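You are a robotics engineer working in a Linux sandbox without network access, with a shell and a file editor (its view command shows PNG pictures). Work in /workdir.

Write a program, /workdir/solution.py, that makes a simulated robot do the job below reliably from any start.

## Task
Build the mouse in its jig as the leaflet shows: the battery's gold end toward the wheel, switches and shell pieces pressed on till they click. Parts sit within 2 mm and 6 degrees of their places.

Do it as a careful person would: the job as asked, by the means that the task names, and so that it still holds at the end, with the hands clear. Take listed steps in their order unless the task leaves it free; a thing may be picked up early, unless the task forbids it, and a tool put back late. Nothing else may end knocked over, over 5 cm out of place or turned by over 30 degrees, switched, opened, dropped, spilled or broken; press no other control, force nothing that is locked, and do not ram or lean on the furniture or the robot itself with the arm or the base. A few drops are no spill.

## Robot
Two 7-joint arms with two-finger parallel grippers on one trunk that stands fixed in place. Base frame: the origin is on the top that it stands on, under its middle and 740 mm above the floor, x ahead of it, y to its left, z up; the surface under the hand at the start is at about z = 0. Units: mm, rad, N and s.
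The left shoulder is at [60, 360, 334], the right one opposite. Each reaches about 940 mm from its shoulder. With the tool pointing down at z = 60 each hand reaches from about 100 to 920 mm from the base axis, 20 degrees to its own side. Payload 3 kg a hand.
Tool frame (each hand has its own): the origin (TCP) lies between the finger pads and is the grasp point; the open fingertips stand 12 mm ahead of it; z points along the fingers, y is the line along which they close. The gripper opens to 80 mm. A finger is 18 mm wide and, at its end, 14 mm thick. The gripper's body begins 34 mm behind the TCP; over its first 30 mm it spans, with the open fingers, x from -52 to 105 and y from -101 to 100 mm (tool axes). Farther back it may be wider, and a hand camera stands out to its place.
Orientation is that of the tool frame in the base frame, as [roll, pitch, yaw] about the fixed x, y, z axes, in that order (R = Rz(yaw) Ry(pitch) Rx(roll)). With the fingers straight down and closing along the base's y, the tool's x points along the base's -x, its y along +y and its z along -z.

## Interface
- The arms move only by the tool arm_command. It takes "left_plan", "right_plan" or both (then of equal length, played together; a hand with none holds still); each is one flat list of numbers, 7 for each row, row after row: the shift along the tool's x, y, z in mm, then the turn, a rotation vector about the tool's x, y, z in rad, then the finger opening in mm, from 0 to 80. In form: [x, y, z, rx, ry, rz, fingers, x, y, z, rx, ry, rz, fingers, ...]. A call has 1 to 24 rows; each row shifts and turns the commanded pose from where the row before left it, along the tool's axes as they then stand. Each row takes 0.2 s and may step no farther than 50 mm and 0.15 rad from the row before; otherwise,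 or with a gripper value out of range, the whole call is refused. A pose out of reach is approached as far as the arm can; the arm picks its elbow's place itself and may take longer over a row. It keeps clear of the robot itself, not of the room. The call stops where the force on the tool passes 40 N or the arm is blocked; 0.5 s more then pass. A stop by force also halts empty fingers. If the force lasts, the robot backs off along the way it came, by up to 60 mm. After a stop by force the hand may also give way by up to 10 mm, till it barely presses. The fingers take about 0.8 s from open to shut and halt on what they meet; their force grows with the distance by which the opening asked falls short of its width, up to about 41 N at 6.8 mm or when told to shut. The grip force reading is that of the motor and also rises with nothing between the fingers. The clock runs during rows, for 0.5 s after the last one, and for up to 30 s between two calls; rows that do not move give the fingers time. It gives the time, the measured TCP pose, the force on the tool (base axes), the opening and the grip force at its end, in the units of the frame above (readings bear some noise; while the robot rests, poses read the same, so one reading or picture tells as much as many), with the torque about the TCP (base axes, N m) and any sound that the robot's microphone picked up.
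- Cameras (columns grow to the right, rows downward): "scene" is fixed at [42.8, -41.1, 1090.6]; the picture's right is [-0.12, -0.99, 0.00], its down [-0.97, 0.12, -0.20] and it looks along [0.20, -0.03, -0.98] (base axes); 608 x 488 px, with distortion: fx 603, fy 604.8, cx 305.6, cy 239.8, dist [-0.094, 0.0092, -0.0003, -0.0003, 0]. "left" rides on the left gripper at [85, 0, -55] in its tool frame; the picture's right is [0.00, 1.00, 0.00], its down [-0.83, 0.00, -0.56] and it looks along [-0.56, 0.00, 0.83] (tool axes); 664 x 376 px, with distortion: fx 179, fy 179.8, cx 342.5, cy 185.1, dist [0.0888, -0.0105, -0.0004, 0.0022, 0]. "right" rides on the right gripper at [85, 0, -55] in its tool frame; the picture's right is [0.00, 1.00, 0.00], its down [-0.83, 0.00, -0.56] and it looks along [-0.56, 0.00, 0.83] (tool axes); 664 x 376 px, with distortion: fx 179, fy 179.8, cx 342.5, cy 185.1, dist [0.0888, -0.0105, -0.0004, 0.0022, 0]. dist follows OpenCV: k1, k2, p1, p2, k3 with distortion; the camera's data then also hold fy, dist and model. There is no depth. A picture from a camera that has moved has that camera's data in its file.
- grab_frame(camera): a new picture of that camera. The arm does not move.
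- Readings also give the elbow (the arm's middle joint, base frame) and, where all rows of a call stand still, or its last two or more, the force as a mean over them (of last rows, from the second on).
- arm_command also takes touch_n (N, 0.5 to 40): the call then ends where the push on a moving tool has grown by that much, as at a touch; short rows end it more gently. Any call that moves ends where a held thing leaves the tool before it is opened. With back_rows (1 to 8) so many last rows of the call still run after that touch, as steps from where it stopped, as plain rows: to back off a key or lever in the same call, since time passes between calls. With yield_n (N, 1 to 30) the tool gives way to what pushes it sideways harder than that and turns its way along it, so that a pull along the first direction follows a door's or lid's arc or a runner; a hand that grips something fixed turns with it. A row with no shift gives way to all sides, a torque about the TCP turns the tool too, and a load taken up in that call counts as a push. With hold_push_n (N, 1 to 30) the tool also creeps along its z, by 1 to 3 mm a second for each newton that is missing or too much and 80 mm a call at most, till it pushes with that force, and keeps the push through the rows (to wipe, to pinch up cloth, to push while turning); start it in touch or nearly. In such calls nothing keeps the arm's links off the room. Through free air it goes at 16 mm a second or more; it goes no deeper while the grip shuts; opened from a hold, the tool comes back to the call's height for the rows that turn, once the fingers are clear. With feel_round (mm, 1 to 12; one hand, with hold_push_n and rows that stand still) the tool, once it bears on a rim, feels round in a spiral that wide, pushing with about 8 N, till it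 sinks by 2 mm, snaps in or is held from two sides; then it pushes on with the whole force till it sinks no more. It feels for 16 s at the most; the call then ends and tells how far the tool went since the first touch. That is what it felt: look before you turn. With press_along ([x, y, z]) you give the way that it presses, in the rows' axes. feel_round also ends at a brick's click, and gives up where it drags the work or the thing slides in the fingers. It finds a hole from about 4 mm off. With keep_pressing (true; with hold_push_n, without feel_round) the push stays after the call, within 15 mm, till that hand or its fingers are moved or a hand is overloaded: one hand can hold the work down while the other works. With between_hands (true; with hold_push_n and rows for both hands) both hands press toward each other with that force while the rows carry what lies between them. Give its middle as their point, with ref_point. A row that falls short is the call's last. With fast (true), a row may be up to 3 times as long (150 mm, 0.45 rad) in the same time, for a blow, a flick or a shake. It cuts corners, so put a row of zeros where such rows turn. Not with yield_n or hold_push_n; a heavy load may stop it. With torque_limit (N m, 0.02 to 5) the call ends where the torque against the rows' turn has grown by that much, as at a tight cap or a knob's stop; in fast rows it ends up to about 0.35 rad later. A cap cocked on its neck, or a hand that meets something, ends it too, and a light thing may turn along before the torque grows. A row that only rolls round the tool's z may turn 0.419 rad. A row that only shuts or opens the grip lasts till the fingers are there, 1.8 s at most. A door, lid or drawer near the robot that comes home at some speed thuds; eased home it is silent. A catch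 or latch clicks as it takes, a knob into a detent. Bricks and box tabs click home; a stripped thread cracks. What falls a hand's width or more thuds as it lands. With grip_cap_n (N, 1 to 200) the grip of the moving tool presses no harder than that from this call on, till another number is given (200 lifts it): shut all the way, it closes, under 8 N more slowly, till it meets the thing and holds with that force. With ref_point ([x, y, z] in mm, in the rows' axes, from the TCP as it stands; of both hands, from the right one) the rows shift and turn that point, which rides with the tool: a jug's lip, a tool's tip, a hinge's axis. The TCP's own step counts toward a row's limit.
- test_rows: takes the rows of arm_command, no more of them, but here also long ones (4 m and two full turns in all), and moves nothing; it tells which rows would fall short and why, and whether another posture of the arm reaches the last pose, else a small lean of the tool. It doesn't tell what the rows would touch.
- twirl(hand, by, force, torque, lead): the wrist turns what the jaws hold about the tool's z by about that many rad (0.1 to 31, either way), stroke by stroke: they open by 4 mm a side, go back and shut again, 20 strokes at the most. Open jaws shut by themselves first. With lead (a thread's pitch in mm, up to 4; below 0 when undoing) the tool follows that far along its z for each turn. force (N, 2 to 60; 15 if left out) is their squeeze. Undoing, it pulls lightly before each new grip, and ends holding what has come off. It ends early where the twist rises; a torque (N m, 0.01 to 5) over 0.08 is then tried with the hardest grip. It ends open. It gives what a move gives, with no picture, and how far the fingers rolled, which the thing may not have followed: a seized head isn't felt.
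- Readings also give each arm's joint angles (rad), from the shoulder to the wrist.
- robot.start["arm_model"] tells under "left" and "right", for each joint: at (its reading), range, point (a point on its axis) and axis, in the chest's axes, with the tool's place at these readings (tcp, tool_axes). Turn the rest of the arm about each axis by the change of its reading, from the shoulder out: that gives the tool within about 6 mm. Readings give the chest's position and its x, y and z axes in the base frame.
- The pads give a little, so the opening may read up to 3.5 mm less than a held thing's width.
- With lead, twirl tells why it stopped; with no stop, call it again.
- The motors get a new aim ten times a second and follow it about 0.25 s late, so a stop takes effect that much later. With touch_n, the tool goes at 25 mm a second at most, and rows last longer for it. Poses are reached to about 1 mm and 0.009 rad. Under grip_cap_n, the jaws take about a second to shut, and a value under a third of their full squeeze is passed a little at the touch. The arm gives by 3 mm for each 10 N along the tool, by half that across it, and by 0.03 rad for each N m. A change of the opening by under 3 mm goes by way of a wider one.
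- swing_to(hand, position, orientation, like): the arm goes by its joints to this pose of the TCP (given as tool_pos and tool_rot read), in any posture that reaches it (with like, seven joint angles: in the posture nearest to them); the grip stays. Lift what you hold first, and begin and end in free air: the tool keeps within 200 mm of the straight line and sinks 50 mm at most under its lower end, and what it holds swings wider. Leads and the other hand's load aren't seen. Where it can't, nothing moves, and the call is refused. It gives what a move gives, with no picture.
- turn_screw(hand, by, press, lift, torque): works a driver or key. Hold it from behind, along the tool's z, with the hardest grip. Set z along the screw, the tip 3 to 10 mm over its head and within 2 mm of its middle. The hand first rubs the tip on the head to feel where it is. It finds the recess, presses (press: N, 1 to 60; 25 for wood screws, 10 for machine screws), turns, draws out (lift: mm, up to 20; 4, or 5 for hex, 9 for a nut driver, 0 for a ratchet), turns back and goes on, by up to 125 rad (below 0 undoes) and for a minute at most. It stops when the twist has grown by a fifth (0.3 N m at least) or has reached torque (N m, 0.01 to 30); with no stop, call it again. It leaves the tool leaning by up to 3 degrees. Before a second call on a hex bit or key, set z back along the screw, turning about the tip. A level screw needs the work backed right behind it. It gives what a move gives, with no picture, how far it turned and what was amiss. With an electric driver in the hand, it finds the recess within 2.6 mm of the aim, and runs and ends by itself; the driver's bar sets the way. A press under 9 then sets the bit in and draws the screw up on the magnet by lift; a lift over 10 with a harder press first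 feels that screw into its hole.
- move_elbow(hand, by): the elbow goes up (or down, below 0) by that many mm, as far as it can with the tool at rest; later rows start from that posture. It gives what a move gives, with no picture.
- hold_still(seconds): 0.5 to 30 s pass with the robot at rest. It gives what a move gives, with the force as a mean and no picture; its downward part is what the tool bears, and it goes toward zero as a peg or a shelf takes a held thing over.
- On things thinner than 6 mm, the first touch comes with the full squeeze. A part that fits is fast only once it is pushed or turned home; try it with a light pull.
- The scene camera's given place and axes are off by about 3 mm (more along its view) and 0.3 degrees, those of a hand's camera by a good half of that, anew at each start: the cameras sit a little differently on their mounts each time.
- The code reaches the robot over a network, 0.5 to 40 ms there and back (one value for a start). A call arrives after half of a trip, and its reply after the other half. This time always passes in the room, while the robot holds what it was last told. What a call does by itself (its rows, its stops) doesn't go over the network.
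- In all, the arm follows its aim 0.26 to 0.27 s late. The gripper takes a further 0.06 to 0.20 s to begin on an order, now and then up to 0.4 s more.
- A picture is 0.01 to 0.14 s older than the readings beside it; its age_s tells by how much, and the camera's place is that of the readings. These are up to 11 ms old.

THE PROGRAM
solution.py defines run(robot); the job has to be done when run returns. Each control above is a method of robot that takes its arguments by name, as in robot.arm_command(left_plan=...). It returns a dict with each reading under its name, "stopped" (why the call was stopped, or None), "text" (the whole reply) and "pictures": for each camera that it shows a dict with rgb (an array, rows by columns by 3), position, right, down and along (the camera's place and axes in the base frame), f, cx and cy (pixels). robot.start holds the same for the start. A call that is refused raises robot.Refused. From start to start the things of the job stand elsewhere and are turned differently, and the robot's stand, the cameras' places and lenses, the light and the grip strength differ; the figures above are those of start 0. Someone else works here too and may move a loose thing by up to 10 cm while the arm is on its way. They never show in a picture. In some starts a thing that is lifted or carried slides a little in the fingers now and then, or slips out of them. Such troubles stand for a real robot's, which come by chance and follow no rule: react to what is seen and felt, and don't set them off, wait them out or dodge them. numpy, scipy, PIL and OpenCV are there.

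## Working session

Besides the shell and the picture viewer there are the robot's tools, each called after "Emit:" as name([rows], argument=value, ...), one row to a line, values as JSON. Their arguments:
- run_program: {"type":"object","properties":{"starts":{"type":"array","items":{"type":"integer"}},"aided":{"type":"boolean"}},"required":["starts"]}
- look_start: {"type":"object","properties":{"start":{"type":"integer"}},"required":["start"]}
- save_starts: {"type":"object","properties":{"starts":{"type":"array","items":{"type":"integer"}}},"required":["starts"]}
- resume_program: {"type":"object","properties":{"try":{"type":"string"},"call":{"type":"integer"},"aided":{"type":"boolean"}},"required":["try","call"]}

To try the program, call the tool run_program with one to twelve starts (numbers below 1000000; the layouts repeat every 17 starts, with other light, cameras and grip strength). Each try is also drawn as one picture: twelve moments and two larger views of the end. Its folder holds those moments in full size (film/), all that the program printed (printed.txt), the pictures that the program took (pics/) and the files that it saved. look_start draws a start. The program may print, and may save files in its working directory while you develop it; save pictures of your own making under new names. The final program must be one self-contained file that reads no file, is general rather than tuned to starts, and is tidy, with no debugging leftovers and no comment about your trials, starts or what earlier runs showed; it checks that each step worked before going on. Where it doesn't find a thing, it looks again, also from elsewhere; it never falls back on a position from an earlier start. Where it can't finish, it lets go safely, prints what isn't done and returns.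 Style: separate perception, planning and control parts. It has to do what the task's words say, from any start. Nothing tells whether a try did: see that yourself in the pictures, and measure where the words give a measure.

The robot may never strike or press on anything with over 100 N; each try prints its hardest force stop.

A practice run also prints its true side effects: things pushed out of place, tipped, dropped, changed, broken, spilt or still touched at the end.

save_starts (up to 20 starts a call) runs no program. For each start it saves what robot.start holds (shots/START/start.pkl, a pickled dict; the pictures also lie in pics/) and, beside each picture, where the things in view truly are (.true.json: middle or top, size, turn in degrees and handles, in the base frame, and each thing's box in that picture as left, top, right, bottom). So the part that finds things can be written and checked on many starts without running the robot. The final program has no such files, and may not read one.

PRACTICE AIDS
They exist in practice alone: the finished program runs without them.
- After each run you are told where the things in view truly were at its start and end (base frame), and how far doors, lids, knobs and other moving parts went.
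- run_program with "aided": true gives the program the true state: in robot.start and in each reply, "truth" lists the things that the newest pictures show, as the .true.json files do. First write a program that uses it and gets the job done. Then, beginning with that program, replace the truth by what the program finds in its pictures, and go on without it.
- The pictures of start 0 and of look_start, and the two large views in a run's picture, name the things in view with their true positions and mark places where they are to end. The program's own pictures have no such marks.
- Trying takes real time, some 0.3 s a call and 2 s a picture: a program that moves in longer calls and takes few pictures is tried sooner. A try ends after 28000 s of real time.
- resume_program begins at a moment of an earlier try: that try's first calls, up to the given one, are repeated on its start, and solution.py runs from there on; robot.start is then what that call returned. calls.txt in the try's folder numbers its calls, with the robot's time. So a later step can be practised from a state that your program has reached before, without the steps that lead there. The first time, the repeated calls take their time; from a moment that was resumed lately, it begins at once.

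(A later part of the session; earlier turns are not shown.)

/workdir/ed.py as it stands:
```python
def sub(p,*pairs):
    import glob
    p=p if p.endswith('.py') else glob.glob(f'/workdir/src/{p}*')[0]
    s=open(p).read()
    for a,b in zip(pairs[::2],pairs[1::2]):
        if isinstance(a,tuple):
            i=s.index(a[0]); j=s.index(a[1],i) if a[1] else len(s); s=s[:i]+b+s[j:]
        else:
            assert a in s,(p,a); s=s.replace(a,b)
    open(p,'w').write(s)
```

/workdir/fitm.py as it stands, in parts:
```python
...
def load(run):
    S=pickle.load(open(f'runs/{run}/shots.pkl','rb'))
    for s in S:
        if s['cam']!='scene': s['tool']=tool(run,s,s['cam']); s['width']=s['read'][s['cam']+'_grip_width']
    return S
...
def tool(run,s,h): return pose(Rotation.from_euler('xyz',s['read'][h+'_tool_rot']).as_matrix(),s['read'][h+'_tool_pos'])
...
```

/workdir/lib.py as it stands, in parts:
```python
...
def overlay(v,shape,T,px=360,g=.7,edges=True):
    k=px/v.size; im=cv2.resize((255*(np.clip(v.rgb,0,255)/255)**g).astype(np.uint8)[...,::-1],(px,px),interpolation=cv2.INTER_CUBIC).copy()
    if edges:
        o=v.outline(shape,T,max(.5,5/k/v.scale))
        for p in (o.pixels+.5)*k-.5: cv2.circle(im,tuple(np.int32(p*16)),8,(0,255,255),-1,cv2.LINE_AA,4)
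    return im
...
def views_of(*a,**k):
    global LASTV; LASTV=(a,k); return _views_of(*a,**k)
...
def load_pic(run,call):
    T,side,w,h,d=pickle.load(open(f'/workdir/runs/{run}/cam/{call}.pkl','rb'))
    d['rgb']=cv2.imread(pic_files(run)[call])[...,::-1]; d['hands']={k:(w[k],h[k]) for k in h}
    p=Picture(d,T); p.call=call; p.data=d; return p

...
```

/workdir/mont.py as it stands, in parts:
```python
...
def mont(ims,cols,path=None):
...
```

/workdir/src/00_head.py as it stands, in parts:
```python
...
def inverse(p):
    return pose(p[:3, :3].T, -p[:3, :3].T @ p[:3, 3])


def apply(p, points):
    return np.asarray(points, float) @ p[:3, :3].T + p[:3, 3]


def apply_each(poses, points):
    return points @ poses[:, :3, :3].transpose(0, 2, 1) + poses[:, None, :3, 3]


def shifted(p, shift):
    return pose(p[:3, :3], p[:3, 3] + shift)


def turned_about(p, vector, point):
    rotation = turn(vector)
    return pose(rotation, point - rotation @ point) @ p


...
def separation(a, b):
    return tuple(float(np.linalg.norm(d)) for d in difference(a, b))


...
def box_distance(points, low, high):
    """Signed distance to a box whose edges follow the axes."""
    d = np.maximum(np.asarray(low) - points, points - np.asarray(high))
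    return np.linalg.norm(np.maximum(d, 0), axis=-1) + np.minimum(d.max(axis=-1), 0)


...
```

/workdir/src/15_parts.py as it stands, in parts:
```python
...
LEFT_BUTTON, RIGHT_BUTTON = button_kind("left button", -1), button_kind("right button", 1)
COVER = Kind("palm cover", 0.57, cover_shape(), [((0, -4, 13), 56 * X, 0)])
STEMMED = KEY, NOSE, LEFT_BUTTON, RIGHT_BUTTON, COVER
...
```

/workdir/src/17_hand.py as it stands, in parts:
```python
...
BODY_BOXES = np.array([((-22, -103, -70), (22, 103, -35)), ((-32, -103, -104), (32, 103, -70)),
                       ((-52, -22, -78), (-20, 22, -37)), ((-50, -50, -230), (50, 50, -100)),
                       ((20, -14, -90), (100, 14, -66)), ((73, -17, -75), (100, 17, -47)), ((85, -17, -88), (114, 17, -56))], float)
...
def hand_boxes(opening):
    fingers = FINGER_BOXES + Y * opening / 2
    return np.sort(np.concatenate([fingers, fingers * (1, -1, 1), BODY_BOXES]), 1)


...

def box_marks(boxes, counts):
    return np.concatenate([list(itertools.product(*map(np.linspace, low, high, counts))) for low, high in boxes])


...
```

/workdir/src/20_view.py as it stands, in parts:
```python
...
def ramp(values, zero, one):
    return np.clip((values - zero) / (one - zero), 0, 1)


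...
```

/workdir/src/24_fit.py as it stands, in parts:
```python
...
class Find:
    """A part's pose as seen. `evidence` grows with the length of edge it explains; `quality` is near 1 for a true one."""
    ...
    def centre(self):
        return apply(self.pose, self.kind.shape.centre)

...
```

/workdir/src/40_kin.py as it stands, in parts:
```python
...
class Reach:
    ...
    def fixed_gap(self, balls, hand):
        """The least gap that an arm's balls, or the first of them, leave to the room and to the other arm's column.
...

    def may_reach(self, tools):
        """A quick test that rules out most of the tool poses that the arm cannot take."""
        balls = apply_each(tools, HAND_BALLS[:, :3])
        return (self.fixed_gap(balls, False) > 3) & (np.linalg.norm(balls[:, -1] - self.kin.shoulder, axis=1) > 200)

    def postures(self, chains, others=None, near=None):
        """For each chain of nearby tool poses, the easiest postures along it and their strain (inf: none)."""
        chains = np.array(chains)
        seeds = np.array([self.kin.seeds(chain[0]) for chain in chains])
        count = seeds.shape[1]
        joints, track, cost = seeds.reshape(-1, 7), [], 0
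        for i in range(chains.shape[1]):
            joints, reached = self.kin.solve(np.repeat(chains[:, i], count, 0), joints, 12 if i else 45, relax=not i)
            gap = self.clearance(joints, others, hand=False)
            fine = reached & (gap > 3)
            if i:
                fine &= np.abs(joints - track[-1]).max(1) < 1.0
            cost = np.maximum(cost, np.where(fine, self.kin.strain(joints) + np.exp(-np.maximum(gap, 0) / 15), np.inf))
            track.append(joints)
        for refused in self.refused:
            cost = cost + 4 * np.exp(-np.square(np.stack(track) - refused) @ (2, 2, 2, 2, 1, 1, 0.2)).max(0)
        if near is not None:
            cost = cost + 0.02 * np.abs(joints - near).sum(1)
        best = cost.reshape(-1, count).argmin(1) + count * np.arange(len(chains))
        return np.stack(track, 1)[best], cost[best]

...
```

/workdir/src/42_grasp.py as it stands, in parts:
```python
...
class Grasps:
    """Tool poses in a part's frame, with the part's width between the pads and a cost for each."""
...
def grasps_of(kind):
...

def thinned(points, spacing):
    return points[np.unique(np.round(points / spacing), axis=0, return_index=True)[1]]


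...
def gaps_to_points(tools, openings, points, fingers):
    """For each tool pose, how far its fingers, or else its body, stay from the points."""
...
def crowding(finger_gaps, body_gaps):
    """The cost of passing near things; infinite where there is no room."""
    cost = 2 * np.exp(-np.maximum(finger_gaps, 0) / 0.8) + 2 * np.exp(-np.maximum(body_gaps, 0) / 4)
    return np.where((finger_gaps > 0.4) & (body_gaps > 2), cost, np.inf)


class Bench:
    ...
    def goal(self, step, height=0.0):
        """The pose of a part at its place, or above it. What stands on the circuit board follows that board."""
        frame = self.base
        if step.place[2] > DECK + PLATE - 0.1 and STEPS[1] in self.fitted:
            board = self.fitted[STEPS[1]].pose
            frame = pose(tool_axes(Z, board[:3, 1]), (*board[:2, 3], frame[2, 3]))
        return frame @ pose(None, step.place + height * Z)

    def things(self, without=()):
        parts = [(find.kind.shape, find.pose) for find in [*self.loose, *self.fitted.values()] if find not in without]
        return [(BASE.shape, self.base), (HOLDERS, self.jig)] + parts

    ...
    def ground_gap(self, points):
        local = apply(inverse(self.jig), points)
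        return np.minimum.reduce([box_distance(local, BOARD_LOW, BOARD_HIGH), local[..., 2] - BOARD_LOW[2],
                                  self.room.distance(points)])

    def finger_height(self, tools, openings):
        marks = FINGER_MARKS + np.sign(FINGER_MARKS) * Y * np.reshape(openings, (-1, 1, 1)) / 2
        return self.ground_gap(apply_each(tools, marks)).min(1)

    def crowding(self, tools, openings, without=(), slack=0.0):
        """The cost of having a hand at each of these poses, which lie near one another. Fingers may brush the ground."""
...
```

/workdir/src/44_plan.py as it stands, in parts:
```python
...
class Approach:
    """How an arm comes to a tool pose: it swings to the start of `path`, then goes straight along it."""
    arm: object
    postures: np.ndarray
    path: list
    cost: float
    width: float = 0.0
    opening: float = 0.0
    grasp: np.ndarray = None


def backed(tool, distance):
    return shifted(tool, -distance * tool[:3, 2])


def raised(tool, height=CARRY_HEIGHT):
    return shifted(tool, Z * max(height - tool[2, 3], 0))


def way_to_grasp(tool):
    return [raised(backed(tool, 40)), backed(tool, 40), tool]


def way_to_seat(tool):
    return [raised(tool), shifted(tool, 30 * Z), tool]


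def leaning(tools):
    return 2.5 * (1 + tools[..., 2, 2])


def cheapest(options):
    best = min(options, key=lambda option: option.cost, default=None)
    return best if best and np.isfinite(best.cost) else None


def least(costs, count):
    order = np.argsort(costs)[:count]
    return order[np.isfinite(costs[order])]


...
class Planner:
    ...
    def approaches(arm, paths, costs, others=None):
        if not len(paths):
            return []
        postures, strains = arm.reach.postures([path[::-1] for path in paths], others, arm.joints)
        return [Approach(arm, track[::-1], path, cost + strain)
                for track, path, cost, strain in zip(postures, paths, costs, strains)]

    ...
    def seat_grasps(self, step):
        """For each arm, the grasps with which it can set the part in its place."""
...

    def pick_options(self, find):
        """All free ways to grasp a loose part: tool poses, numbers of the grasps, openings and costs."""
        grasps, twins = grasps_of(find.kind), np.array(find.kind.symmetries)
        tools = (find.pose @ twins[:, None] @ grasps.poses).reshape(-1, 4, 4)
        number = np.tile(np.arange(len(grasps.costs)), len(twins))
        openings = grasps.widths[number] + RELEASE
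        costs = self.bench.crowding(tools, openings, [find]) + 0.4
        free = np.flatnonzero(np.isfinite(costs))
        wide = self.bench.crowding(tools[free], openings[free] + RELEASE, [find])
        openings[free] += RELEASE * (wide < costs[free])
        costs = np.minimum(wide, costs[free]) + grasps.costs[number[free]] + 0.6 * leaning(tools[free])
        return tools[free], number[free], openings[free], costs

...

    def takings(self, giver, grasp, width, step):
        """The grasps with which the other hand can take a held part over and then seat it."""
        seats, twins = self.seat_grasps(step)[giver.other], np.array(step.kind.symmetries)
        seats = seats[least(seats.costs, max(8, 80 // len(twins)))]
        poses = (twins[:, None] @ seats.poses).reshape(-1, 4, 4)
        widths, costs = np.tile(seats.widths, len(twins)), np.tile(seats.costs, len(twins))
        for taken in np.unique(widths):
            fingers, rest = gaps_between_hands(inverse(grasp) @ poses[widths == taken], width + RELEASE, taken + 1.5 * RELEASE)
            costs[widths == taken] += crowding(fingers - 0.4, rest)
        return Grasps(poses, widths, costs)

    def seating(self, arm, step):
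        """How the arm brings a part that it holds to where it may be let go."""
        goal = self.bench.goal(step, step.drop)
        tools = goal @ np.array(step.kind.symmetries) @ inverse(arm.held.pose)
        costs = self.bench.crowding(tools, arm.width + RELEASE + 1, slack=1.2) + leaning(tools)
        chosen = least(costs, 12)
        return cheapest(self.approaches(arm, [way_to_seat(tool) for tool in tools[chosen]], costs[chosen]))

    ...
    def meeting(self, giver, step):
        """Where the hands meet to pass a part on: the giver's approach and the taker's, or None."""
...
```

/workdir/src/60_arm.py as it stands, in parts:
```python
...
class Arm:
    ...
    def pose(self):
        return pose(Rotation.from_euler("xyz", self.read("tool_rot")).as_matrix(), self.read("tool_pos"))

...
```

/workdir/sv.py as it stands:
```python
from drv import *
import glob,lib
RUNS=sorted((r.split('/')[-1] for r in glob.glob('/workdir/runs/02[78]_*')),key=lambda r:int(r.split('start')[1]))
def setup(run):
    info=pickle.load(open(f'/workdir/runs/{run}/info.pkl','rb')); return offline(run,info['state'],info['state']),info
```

```bash
cd /workdir && cat > t3.py <<'EOF'
from sv import *
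D=pickle.load(open('v/poses.pkl','rb'))
def case(L,xy):
    run=[r for r in RUNS if int(r[-2:])%17==L][0]; b,info=setup(run); b.bench.loose=[Find(KINDS[k],p) for k,p in D[run]]
    f=min(b.bench.loose,key=lambda f:np.linalg.norm(f.centre[:2]-xy))
    for s in STEPS:
        if s.kind is f.kind: break
        b.bench.loose=[g for g in b.bench.loose if g.kind is not s.kind]; b.bench.fitted[s]=Find(s.kind,b.bench.goal(s))
    return b,f,s,run,info
CASES=[(0,(119,-235)),(3,(237,-344)),(3,(158,59)),(4,(132,-4)),(7,(74,54)),(7,(388,-172)),(6,(182,-280)),(8,(377,88)),(8,(424,-218)),(8,(184,-10)),(11,(122,-46)),(11,(161,192)),(11,(100,-2)),(13,(113,16)),(13,(133,-56)),(14,(108,-13)),(15,(22,-81)),(16,(168,221))]
if __name__=='__main__':
  T=[]
  for L,xy in CASES:
    b,f,s,run,info=case(L,xy); tools,num,op,c=b.planner.pick_options(f)
    t,cs=min(info['close'],key=lambda x:np.linalg.norm(x[0]['centre']-f.centre))
    o=f'{L} {f.kind.name} {f.centre.round()} true {t["centre"]} up {f.pose[2,:3]} n{len(tools)} near {sorted(round(np.linalg.norm(g.centre-f.centre)) for g in b.bench.loose)[1:2]}'
    ok=np.ones(len(tools),bool)
    for d in(5,11,20): ok&=np.isfinite(b.bench.crowding(tools@pose(None,-d*Z),op,[f]))
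    o+=f' way {ok.sum()}'
    for a in b.arms:
        m=a.reach.may_reach(tools)&ok; o+=f' | {m.sum()}'
        if m.any():
            tt=tools[m][:200]; o+=f' {np.isfinite(a.reach.postures(tt[:,None])[1]).sum()} {np.isfinite(a.reach.postures([way_to_grasp(x)[::-1] for x in tt])[1]).sum()}'
    print(o)
EOF
python t3.py; python - <<'EOF'
import pickle
m=pickle.load(open('/workdir/shots/0/start.pkl','rb'))['arm_model']['right']; print(m['range'])
EOF
```

```text
0 right button [ 119. -235.    8.] true [119.0, -235.0, 8.0] up [-0.94 -0.13 -0.31] n0 near [377] way 0 | 0 | 0
3 speed key [ 237. -344.   16.] true [236.0, -343.0, 16.0] up [-0.99  0.1   0.12] n7 near [148] way 7 | 1 0 0 | 3 1 0
3 left button [158.  59.   8.] true [159.0, 59.0, 8.0] up [ 0.94 -0.15 -0.3 ] n0 near [285] way 0 | 0 | 0
4 right button [132.  -4.  12.] true [132.0, -5.0, 11.0] up [1.   0.   0.01] n0 near [294] way 0 | 0 | 0
7 switch [74. 54.  5.] true [74.0, 53.0, 5.0] up [ 0.08 -0.02  1.  ] n0 near [143] way 0 | 0 | 0
7 nose strip [ 388. -172.   15.] true [388.0, -172.0, 16.0] up [-0.03  1.    0.04] n0 near [108] way 0 | 0 | 0
6 nose strip [ 182. -280.    4.] true [182.0, -279.0, 4.0] up [ 0.02 -0.95 -0.3 ] n0 near [38] way 0 | 0 | 0
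8 switch [377.  88.  16.] true [377.0, 88.0, 17.0] up [-0.02 -0.01  1.  ] n0 near [82] way 0 | 0 | 0
8 weight [ 424. -218.   18.] true [424.0, -217.0, 19.0] up [-0.02 -0.03  1.  ] n0 near [19] way 0 | 0 | 0
8 palm cover [184. -10.  22.] true [184.0, -10.0, 22.0] up [-0.41  0.13  0.9 ] n0 near [] way 0 | 0 | 0
11 lens [122. -46.   7.] true [122.0, -46.0, 8.0] up [0.02 0.   1.  ] n4 near [48] way 0 | 0 | 0
11 battery [161. 192.  19.] true [162.0, 192.0, 19.0] up [0.02 0.01 1.  ] n288 near [179] way 288 | 288 157 0 | 0
11 weight [100.  -2.   6.] true [101.0, -2.0, 7.0] up [ 0.01 -0.06  1.  ] n0 near [250] way 0 | 0 | 0
13 circuit board [113.  16.   9.] true [113.0, 16.0, 9.0] up [-0.    0.01  1.  ] n0 near [75] way 0 | 0 | 0
13 switch [133. -56.   5.] true [133.0, -55.0, 5.0] up [-0.09 -0.05  0.99] n0 near [78] way 0 | 0 | 0
14 weight [108. -13.   7.] true [108.0, -13.0, 7.0] up [ 0.01 -0.01  1.  ] n0 near [118] way 0 | 0 | 0
15 switch [ 22. -81.   4.] true [22.0, -81.0, 5.0] up [-0.06  0.03  1.  ] n4 near [68] way 4 | 0 | 4 4 0
16 battery [168. 221.   7.] true [168.0, 221.0, 7.0] up [-0.05 -0.01  1.  ] n12 near [193] way 0 | 0 | 0
[[-2.86234, 2.86234], [-1.72788, 1.72788], [-2.86234, 2.86234], [0.10472, 3.03687], [-2.86234, 2.86234], [-0.57596, 3.12414], [-3.64774, 2.07694]]
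```

```bash
cd /workdir && cat > t4.py <<'EOF'
from t3 import *
T=[]
for L,xy in CASES:
    b,f,s,run,info=case(L,xy); B=b.bench
    t,cs=min(info['close'],key=lambda x:np.linalg.norm(x[0]['centre']-f.centre))
    g,tw=grasps_of(f.kind),np.array(f.kind.symmetries); tools=(f.pose@tw[:,None]@g.poses).reshape(-1,4,4); op=np.tile(g.widths,len(tw))+RELEASE
    m=tools[:,2,2]<-.3; tools,op=tools[m],op[m]; fh=B.finger_height(tools,op)+1; m=fh>.4; n=len(m); tools,op=tools[m],op[m]
    bg=B.ground_gap(apply_each(tools,BODY_MARKS)).min(1); pts=np.concatenate([apply(at,sh.skin) for sh,at in B.things([f])]); pts=pts[np.linalg.norm(pts-f.centre,axis=1)<150]
    fg=gaps_to_points(tools,op,pts,True); bp=gaps_to_points(tools,None,thinned(pts,4),False)-2
    print(L,f.kind.name,n,'ground ok',m.sum(),'body',(bg>2).sum(),bg.max(initial=-99).round(1),'fing',(fg>.4).sum(),fg.max(initial=-99).round(1),'bodyp',(bp>2).sum())
    v=views_of([load_pic(run,cs[0])],f.centre,45)[0]; im=overlay(v,f.kind.shape,f.pose,220); cv2.putText(im,f'{L} {f.kind.name}',(2,12),0,.45,(0,0,255)); T.append(im)
mont(T,6,'v/a.jpg')
EOF
python t4.py
```

```text
0 right button 630 ground ok 38 body 0 -2.9 fing 38 60.3 bodyp 33
3 speed key 530 ground ok 18 body 7 24.6 fing 18 81.4 bodyp 17
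3 left button 574 ground ok 0 body 0 -99.0 fing 0 -99.0 bodyp 0
4 right button 578 ground ok 0 body 0 -99.0 fing 0 -99.0 bodyp 0
7 switch 1824 ground ok 236 body 0 0.9 fing 236 124.7 bodyp 224
7 nose strip 648 ground ok 92 body 66 46.9 fing 0 -0.3 bodyp 81
6 nose strip 720 ground ok 4 body 0 -13.6 fing 2 4.0 bodyp 4
8 switch 1728 ground ok 216 body 168 49.0 fing 0 -0.0 bodyp 172
8 weight 10368 ground ok 2892 body 2054 54.3 fing 0 -0.6 bodyp 2514
8 palm cover 174 ground ok 0 body 0 -99.0 fing 0 -99.0 bodyp 0
11 lens 1216 ground ok 220 body 4 7.0 fing 220 30.5 bodyp 171
11 battery 10536 ground ok 384 body 288 22.9 fing 384 22.5 bodyp 384
11 weight 10944 ground ok 2716 body 0 -0.4 fing 2716 87.1 bodyp 2278
13 circuit board 686 ground ok 130 body 1 2.8 fing 130 61.7 bodyp 114
13 switch 1920 ground ok 0 body 0 -99.0 fing 0 -99.0 bodyp 0
14 weight 10368 ground ok 3440 body 2 2.1 fing 3440 73.1 bodyp 2376
15 switch 1824 ground ok 124 body 6 6.1 fing 124 26.2 bodyp 112
16 battery 10680 ground ok 24 body 12 32.9 fing 24 30.7 bodyp 24
```

View /workdir/v/a.jpg

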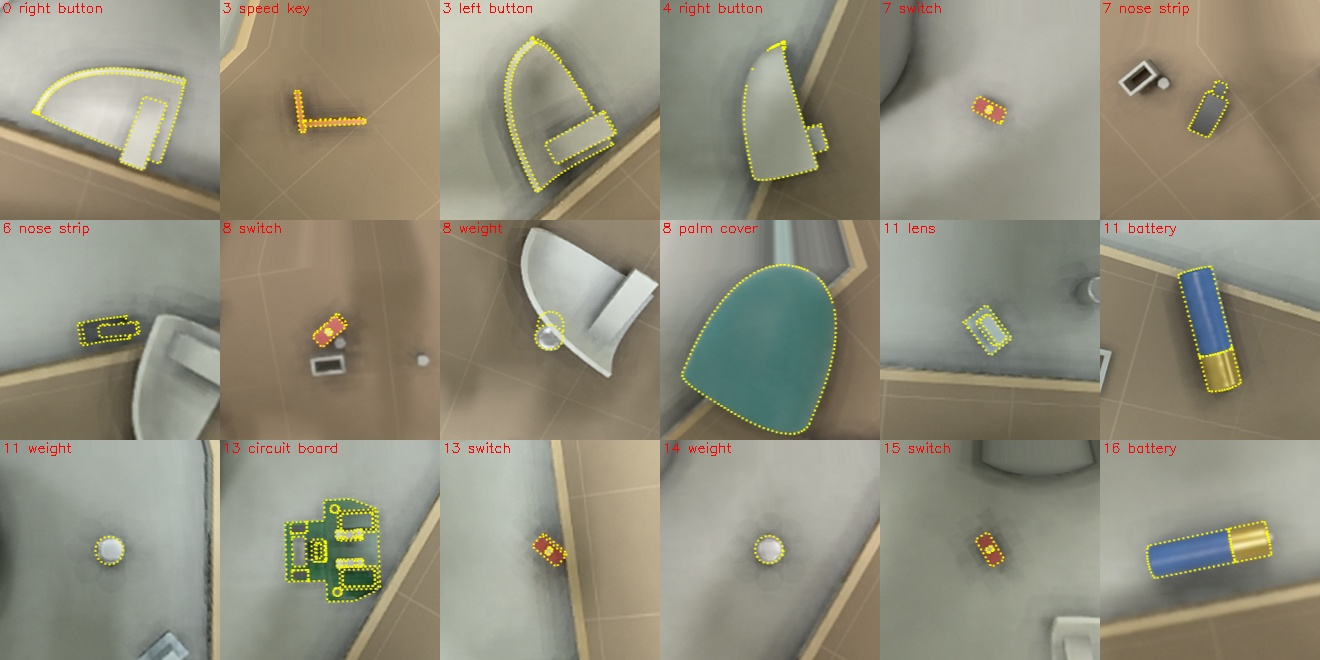

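```bash
cd /workdir && cat > e.py <<'EOF'
from ed import sub
sub('17','''((-52, -22, -78), (-20, 22, -37)), ((-50, -50, -230), (50, 50, -100)),''','''((-52, -22, -78), (-20, 22, -37)), ((-20, -90, -158), (20, 90, -100)),
                       ((-45, -20, -230), (45, 20, -100)), ((-36, -40, -230), (36, 40, -100)),''',
('def box_marks',None),'''def box_marks(boxes, spacing):
    """Points over the faces of the boxes, at most this far apart."""
    marks = []
    for low, high in boxes:
        points = np.array(list(itertools.product(*map(np.linspace, low, high, np.ceil((high - low) / spacing).astype(int) + 1))))
        marks.append(points[box_distance(points, low, high) > -1e-6])
    marks = np.concatenate(marks)
    return marks[np.all([box_distance(marks, *box) > -1 for box in boxes], 0)]


FINGER_MARKS = box_marks(hand_boxes(0.01)[:2 * len(FINGER_BOXES):len(FINGER_BOXES)], (18, 14, 2))
BODY_MARKS = box_marks(BODY_BOXES, (300, 70, 300))
BODY_SKIN = box_marks(BODY_BOXES, 10)
''')
sub('15','[((0, -4, 13), 56 * X, 0)])','[((0, -4, 13), 56 * X, 0), ((-19, -6.3, 6), 6 * Y, 0.3), ((19, -6.3, 6), 6 * Y, 0.3)])')
sub('42','def thinned(','''def makeshift_grasps(find, tools):
    """Centres the fingers on whatever lies between them at these poses: the poses that would hold it, widths and costs."""
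    points, found = np.float32(apply(find.pose, thinned(find.kind.shape.skin, max(1, find.kind.shape.radius / 18)))).T, []
    for batch in np.array_split(tools, 1 + len(tools) // 200):
        back = np.float32(np.linalg.inv(batch))
        x, y, z = (back[:, :3, :3] @ points + back[:, :3, 3:]).transpose(1, 0, 2)

        def span(values, chosen):
            return np.where(chosen, values, 999).min(1), np.where(chosen, values, -999).max(1)

        inset = np.where(z > -6, np.minimum(9 - np.abs(x), TIP - z), -9)
        (low, high), inner, outer = (span(y, inset > margin) for margin in (0, 2, -1.5))
        width, sides = high - low, [(inset > 0) & (np.abs(y - side[:, None]) < 0.7) for side in (low, high)]
        apart = [np.maximum(np.maximum(a[0] - b[1], b[0] - a[1]), 0) for a, b in ([span(v, side) for side in sides] for v in (x, z))]
        skew, wedge = np.hypot(*apart) / np.maximum(width + 4, 1), (np.ptp(outer, axis=0) - width) / 3
        bite = inset.max(1)
        costs = 3 * skew + 3 * wedge + 3 * np.exp(-np.maximum(bite, 0) / 2.5)
        batch = batch.copy()
        batch[:, :3, 3] += batch[:, :3, 1] * (low + high)[:, None] / 2
        fine = (inner[1] - inner[0] > 1.6) & (width < 68) & (skew < 0.5) & (wedge < 0.5)
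        found.append((batch[fine], width[fine], costs[fine]))
    return Grasps(*map(np.concatenate, zip(*found)))


def thinned(''','''    def finger_height(''','''    def way_is_clear(self, *tools):
        """Whether the hand's body passes the room and the ground along straight ways through these poses of one attitude."""
        tools = np.concatenate([np.linspace(a, b, 2 + int(separation(a, b)[0] / 12)) for a, b in zip(tools, tools[1:])])
        near = (self.room.distance(apply_each(tools, HAND_BALLS[:, :3])) - HAND_BALLS[:, 3]).min(1) < 35
        return bool(self.ground_gap(apply(tools[0], BODY_SKIN)).min() > 1.5
                    and all(self.room.distance(apply(tool, BODY_SKIN)).min() > 3 for tool in tools[near]))

    def finger_height(''')
sub('44','''    grasp: np.ndarray = None
''','''    grasp: np.ndarray = None
    lift: np.ndarray = None
''',('def way_to_grasp','def way_to_seat'),'''def way_to_grasp(tool):
    """Comes down from the middle of the table, where there is most room."""
    return [shifted(raised(backed(tool, 35)), X * np.clip(300 - tool[0, 3], -20, 70)), backed(tool, 35), tool]


def levelled(tools):
    """The tool poses, each tipped by a few degrees about the fingertips so that both come equally near the ground."""
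    angles = np.clip(np.arctan2(tools[:, 2, 1], -tools[:, 2, 2]), -0.15, 0.15)
    return tools @ np.array([turned_about(np.eye(4), X * angle, 0.8 * TIP * Z) for angle in angles])


''',('    def pick_options','    def takings'),'''    def pick_options(self, find, grasps, without):
        """Of the grasps on a loose part (tool poses here), those with room: their numbers, openings and costs."""
        narrow = self.bench.crowding(grasps.poses, grasps.widths + RELEASE, without) + 0.4
        free = np.flatnonzero(np.isfinite(narrow))
        grasps, narrow = grasps[free], narrow[free]
        wide = self.bench.crowding(grasps.poses, grasps.widths + 2 * RELEASE, without)
        return free, grasps.widths + RELEASE * (1 + (wide < narrow)), np.minimum(wide, narrow) + grasps.costs + 0.6 * leaning(grasps.poses)

    def picks(self, arm, find, grasps, openings, costs):
        """The best of the options that the arm can come to, as a list of one or none."""
        tools, costs = grasps.poses, costs + arm.reach.awkwardness(grasps.poses)
        order, best = least(costs, 600), []
        for chosen in np.split(order, range(40, len(order), 40)):
            if best and best[0].cost < costs[chosen[0]] + 0.8:
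                break
            for distance in (5, 11, 20):
                chosen = chosen[np.isfinite(self.bench.crowding(tools[chosen] @ pose(None, -distance * Z), openings[chosen], [find]))]
            found = self.approaches(arm, [way_to_grasp(tool) for tool in tools[chosen]], costs[chosen])
            for approach, i in sorted(zip(found, chosen), key=lambda pair: pair[0].cost):
                if approach.cost < (best[0].cost if best else np.inf) and self.bench.way_is_clear(*approach.path[::-1]):
                    approach.width, approach.opening, approach.lift = grasps.widths[i], openings[i], shifted(tools[i], 18 * Z)
                    if not self.bench.way_is_clear(tools[i], approach.lift, approach.path[0]):
                        approach.lift = approach.path[1]
                    best = [approach]
        return best

    def pick(self, find, step):
        """The best way to pick a part up so that it can be seated, at once or by the other hand."""
        grasps, twins, seats = grasps_of(find.kind), np.array(find.kind.symmetries), self.seat_grasps(step)
        tools = (find.pose @ twins[:, None] @ grasps.poses).reshape(-1, 4, 4)
        downward = np.flatnonzero(tools[:, 2, 2] < -0.5)
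        number = downward % len(grasps.costs)
        options = Grasps(levelled(tools[downward]), grasps.widths[number], grasps.costs[number])
        free, openings, costs = self.pick_options(find, options, [find])
        options, number = options[free], number[free]
        found = [pick for arm in self.arms for pick in self.picks(arm, find, options, openings, costs + seats[arm].costs[number])]
        if not found or cheapest(found).cost > 5:
            for arm in self.arms:
                onward = np.full(len(grasps.costs), DEAD_END)
                for i in list(dict.fromkeys(number[least(costs + arm.reach.awkwardness(options.poses), len(costs))]))[:260]:
                    onward[i] = self.takings(arm, grasps.poses[i], grasps.widths[i], step).costs.min(initial=DEAD_END)
                found += self.picks(arm, find, options, openings, costs + PASSING_COST + onward[number])
        return cheapest(found)

    def makeshift_pick(self, find):
        """Any way to get hold of a part that lies awkwardly, good enough to carry it to a free spot."""
        skin = apply(find.pose, find.kind.shape.skin)
        tools = np.tile(pose(None, (*find.centre[:2], skin[:, 2].max() + 8)), (12000, 1, 1))
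        angles = self.random.uniform((-np.pi, -0.8, -0.45), (np.pi, 0.8, 0.45), (len(tools), 3))
        tools[:, :3, :3] = Rotation.from_euler("ZYX", angles).as_matrix() @ DOWN
        tools = tools[self.bench.ground_gap(apply_each(tools, BODY_MARKS)).min(1) > -0.5 * find.kind.shape.radius]
        if not len(tools):
            return None
        tools = self.random.choice(tools, 40000)
        spots = self.random.uniform((-8, 0, 5), (8, 0, 11), (len(tools), 3))
        tools[:, :3, 3] = self.random.choice(skin, len(tools)) - np.einsum("nij,nj->ni", tools[:, :3, :3], spots)
        options = makeshift_grasps(find, tools[apply_each(tools, FINGER_MARKS)[..., 2].min(1) > skin[:, 2].min() - 1])
        free, openings, costs = self.pick_options(find, options, [])
        return cheapest([pick for arm in self.arms for pick in self.picks(arm, find, options[free], openings, costs)])

''')
sub('44','def pick_options(self, find, grasps','def pick_options(self, grasps','self.pick_options(find, options','self.pick_options(options')
sub('40',('    def may_reach','    def postures'),'''    def awkwardness(self, tools):
        """A quick guess at the cost of tool poses; infinite for most of those that the arm cannot take."""
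        balls = apply_each(tools, HAND_BALLS[:, :3])
        folded = ramp(np.linalg.norm(balls[:, -1] - self.kin.shoulder, axis=1), 310, 200)
        return np.where((self.fixed_gap(balls, False) > 3) & (folded < 1), 2 * folded, np.inf)

''')
EOF
python e.py; cat > t2.py <<'EOF'
from sv import *
from multiprocessing import Pool
D=pickle.load(open('v/poses.pkl','rb'))
def job(run):
    b,info=setup(run); b.bench.loose=[Find(KINDS[k],p) for k,p in D[run]]; o=f'L{int(run[-2:])%17}:'
    for s in STEPS:
        F=[f for f in b.bench.loose if f.kind is s.kind]
        if F:
            f=F[0]; t=time.time(); a=b.planner.pick(f,s); how=''
            if a:
                arm=a.arm; arm.held=Find(f.kind,inverse(a.path[-1])@f.pose); arm.readings[arm.side+'_grip_width']=a.width-1
                b.bench.loose.remove(f)
                how='' if b.planner.seating(arm,s) else 'P' if b.planner.meeting(arm,s) else '!LAY'
                arm.held=None
            else: a=b.planner.makeshift_pick(f); how=f'!M{time.time()-t:.0f}s'; b.bench.loose.remove(f)
            o+=f' {s.kind.name[:2]}'+(f'{a.cost:.0f}{how}' if a else '!NONE')+(str(f.centre[:2].round()) if not a or '!' in how else '')
        b.bench.fitted[s]=Find(s.kind,b.bench.goal(s))
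    print(o,flush=True)
Pool(2).map(job,RUNS,1)
EOF
time python t2.py
```

```text
L1: le2 ci2 sw3 sw3 wh1 ba1 we3 we3 sp4P no5P le4P ri4P pa1
L0: le15!LAY[142.  33.] ci1 sw3 sw3 wh1 ba1 we3 we3 sp5P no6P le5P ri2!M3s[ 119. -235.] pa2
L2: le2 ci1 sw3 sw3 wh1 ba2 we3 we3 sp4P no4P le4P ri4P pa1
L3: le2 ci1 sw3 sw3 wh1 ba2 we3 we3 sp5P no5P le6P ri16!LAY[ 148. -225.] pa1
L5: le2 ci1 sw3 sw3 wh1 ba1 we3 we3 sp4P no4P le3 ri4P pa1
L4: le2 ci3 sw3!LAY[393. -88.] sw4 wh1 ba1 we3 we3 sp15!LAY[436. -79.] no6P le4P ri1!M4s[132.  -4.] pa1
L6: le15!LAY[180. -44.] ci1 sw3 sw3 wh1 ba3 we4 we3 sp3 no!NONE[ 182. -280.] le4P ri15!LAY[ 209. -259.] pa1
L7: le2 ci1 sw3 sw2!M2s[74. 54.] wh1 ba3 we3 we3 sp4P no16!LAY[ 388. -172.] le4P ri4P pa1
L8: le2 ci2 sw1!M3s[377.  88.] sw3 wh1 ba2 we16!LAY[ 424. -218.] we3 sp16!LAY[ 237. -310.] no4P le4P ri4P pa1
L9: le2 ci1 sw3 sw3 wh1 ba1 we3 we3 sp5P no5P le4P ri7P pa1
L12: le2 ci1 sw3 sw3 wh1 ba1 we4 we3 sp15!LAY[155. -24.] no4P le4P ri4P pa1
L11: le17!LAY[122. -46.] ci1 sw3 sw3 wh1 ba6P we3!M9s[100.  -2.] we3 sp5P no4P le4P ri4P pa4P
L13: le2 ci1!M3s[113.  16.] sw2!M2s[133. -56.] sw5 wh1 ba2 we4 we3 sp4P no4P le4P ri0!M6s[ 119. -130.] pa1
L14: le3 ci1 sw15!LAY[ 214. -277.] sw4 wh1 ba1 we3 we1!M7s[108. -13.] sp4P no5P le4P ri4P pa2
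L15: le2 ci1 sw3!M6s[ 22. -81.] sw3 wh1 ba1 we3 we3 sp15!LAY[156. -29.] no4P le4P ri4P pa1
L16: le2 ci1 sw3 sw15!LAY[330. 248.] wh1 ba1!M4s[168. 221.] we3 we3 sp4P no4P le4P ri15!LAY[515.  85.] pa3P
real	3m55.638s
user	7m24.197s
sys	0m15.892s
```

```bash
cd /workdir && wc -l src/*.py && cat src/00_head.py src/60_arm.py
```

```text
    95 src/00_head.py
    84 src/10_mesh.py
   207 src/15_parts.py
    33 src/17_hand.py
   236 src/20_view.py
    74 src/22_calib.py
   224 src/24_fit.py
   203 src/26_survey.py
   199 src/40_kin.py
   205 src/42_grasp.py
   303 src/44_plan.py
   162 src/60_arm.py
   201 src/61_scout.py
   248 src/62_builder.py
  2474 total
"""Builds the wireless mouse in its jig with a two-armed robot."""

import contextlib
import functools
import itertools
from dataclasses import dataclass, field

import cv2
import numpy as np
from scipy import ndimage
from scipy.optimize import least_squares
from scipy.spatial import ConvexHull, cKDTree
from scipy.spatial.transform import Rotation


# =============================================================================
# GEOMETRY (millimetres and radians; a pose is a 4 x 4 matrix)
# =============================================================================

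X, Y, Z = np.eye(3)
DOWN = np.diag([-1.0, 1.0, -1.0])


def unit(v):
    v = np.asarray(v, float)
    return v / np.maximum(np.linalg.norm(v, axis=-1, keepdims=True), 1e-12)


def turn(vector):
    return Rotation.from_rotvec(vector).as_matrix()


def turn_vector(matrix):
    return Rotation.from_matrix(matrix).as_rotvec()


def pose(rotation=None, position=(0, 0, 0)):
    result = np.eye(4)
    if rotation is not None:
        result[:3, :3] = rotation
    result[:3, 3] = position
    return result


def inverse(p):
    return pose(p[:3, :3].T, -p[:3, :3].T @ p[:3, 3])


def apply(p, points):
    return np.asarray(points, float) @ p[:3, :3].T + p[:3, 3]


def apply_each(poses, points):
    return points @ poses[:, :3, :3].transpose(0, 2, 1) + poses[:, None, :3, 3]


def shifted(p, shift):
    return pose(p[:3, :3], p[:3, 3] + shift)


def turned_about(p, vector, point):
    rotation = turn(vector)
    return pose(rotation, point - rotation @ point) @ p


def difference(a, b):
    """The shift and the turn that lead from pose b to pose a, in the common axes."""
    return a[:3, 3] - b[:3, 3], turn_vector(a[:3, :3] @ b[:3, :3].T)


def halfway(a, b):
    shift, twist = difference(a, b)
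    return pose(turn(twist / 2) @ b[:3, :3], b[:3, 3] + shift / 2)


def separation(a, b):
    return tuple(float(np.linalg.norm(d)) for d in difference(a, b))


def tool_axes(along, closing):
    along = unit(along)
    closing = unit(closing - along * np.dot(closing, along))
    return np.column_stack([np.cross(closing, along), closing, along])


def box_distance(points, low, high):
    """Signed distance to a box whose edges follow the axes."""
    d = np.maximum(np.asarray(low) - points, points - np.asarray(high))
    return np.linalg.norm(np.maximum(d, 0), axis=-1) + np.minimum(d.max(axis=-1), 0)


def segment_distance(points, a, b):
    a, b = np.asarray(a, float), np.asarray(b, float)
    share = np.clip((points - a) @ (b - a) / np.dot(b - a, b - a), 0, 1)
    return np.linalg.norm(points - a - share[..., None] * (b - a), axis=-1)
# =============================================================================
# CONTROL: moving the arms
# =============================================================================

GRIP = 25.0
EMPTY = 0.3


class Setback(Exception):
    """A step did not work; it may be tried again."""


class Defeat(Exception):
    """There is no use in trying again."""


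def needed(plan, complaint):
    if plan is None:
        raise Setback(complaint)
    return plan


class Arm:
    """One arm with its gripper and camera."""

    def __init__(self, robot, side, readings, room):
        self.robot, self.side, self.readings = robot, side, readings
        self.kin = Kinematics(readings["arm_model"][side], np.array(readings["chest position"]))
        self.reach = Reach(self.kin, room)
        self.other = None
        self.aim = self.pose
        self.opening = min(80.0, self.width)
        self.camera = HandCamera()
        self.held = self.lost_at = None
        self.clicked = False
        self.bumps = 0

    def read(self, name):
        return np.array(self.readings[f"{self.side}_{name}"], float)

    @property
    def pose(self):
        return pose(Rotation.from_euler("xyz", self.read("tool_rot")).as_matrix(), self.read("tool_pos"))

    @property
    def joints(self):
        return self.read("joint angles")

    @property
    def width(self):
        return float(self.read("grip_width"))

    @property
    def force(self):
        return self.read("contact_force")

    @property
    def balls(self):
        return self.kin.balls(self.joints)[0]

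    def call(self, control, **arguments):
        reply = getattr(self.robot, control)(**arguments)
        self.readings.update(reply)
        self.clicked |= any(sound in str(reply.get("heard")) for sound in ("snap", "click"))
        self.bumps += any(word in (reply["stopped"] or "") for word in ("passed its limit", "blocked"))
        if self.bumps > 4:
            self.bumps = 0
            raise Defeat(f"the {self.side} arm keeps meeting things")
        for arm in (self, self.other):
            if arm.held and arm.width < EMPTY:
                arm.held, arm.lost_at, self.aim = None, arm.pose[:3, 3], self.pose
                raise Setback("it slipped out of the fingers")
        return reply

    def rows(self, targets, step):
        rows, at = [], self.aim
        for target in targets:
            shift = target[:3, 3] - at[:3, 3]
            twist = turn_vector(at[:3, :3].T @ target[:3, :3])
            count = int(max(np.linalg.norm(shift) / step, np.linalg.norm(twist) / 0.14)) + 1
            for i in range(count):
                axes = at[:3, :3] @ turn(twist * i / count)
                rows.append([*(axes.T @ shift / count), *(twist / count), self.opening])
            at = target
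        return rows

    def move(self, *targets, step=45.0, rest=0, **options):
        """Goes straight through the targets and returns why it stopped early, or None."""
        rows = self.rows(targets, step) + [[0] * 6 + [self.opening]] * rest
        self.aim = targets[-1].copy() if targets else self.aim
        for first in range(0, len(rows), 24):
            plan = [float(v) for row in rows[first:first + 24] for v in row]
            reply = self.call("arm_command", **{f"{self.side}_plan": plan}, **options)
            stopped = reply["stopped"] or ("out of reach" if "out of reach" in reply["text"] else None)
            if stopped or "hold_push_n" in options or "yield_n" in options:
                self.aim = self.pose
            if stopped:
                return stopped
        return None

    def travel(self, *targets, **options):
        stopped = self.move(*targets, **options)
        if stopped:
            self.reach.refused.append(self.joints)
            raise Setback(f"the {self.side} arm stopped on its way: {stopped}")

    def set_fingers(self, opening, force=None):
        self.opening = float(np.clip(opening, 0, 80))
        self.move(rest=2, **({"grip_cap_n": force} if force else {}))

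    def release(self):
        self.held = None
        self.set_fingers(self.width + RELEASE + 1)

    def swing_straight(self, joints, target):
        """Goes by the joints to a posture; where that is refused, the tool traces the same way."""
        try:
            reply = self.call("swing_to", hand=self.side, position=target[:3, 3].tolist(), like=joints.tolist(),
                              orientation=Rotation.from_matrix(target[:3, :3]).as_euler("xyz").tolist())
        except self.robot.Refused:
            between = np.linspace(self.joints, joints, 3 + int(np.abs(joints - self.joints).max() / 0.12))[1:-1]
            self.reach.refused.append(joints)
            self.travel(*self.kin.forward(between)[0], target, rest=1)
            self.reach.refused.pop()
            return
        self.aim = self.pose if reply["stopped"] else target.copy()
        if reply["stopped"]:
            self.reach.refused.append(joints)
            raise Setback(f"the {self.side} arm stopped in a swing: {reply['stopped']}")

    def swing(self, joints, target):
        """Goes by the joints to a posture, round whatever is in the way."""
        way = self.reach.way(self.joints, joints, self.other.balls)
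        if way is None:
            self.reach.refused.append(joints)
            raise Setback(f"the {self.side} arm finds no free way")
        for via in way[:-1]:
            self.swing_straight(via, self.kin.forward(via)[0][0])
        self.swing_straight(joints, target)

    def park(self):
        """Waits beside the work board, out of the other arm's way."""
        target = pose(DOWN, self.kin.shoulder * (1, 1, 0) + (320, np.sign(self.kin.shoulder[1]) * 110, 470))
        if separation(self.pose, target)[0] > 20:
            self.swing(self.reach.postures([[target]])[0][0, 0], target)

    def follow(self, approach, stages=None):
        self.swing(approach.postures[0], approach.path[0])
        if approach.path[1:stages]:
            self.travel(*approach.path[1:stages], rest=1)

    def glide(self, target):
        """Goes a short way by the joints, which ends more exactly than a straight move."""
        self.swing_straight(self.kin.solve(target, [self.joints], 8, relax=False)[0][0], target)

    def shot(self):
        data = self.robot.grab_frame(camera=self.side)["pictures"][self.side]
        hands = {arm.side: (arm.width, arm.pose) for arm in (self, self.other)}
        return {**data, "side": self.side, "tool": self.pose, "hands": hands}

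    def picture(self):
        return self.camera.picture(self.shot())
```

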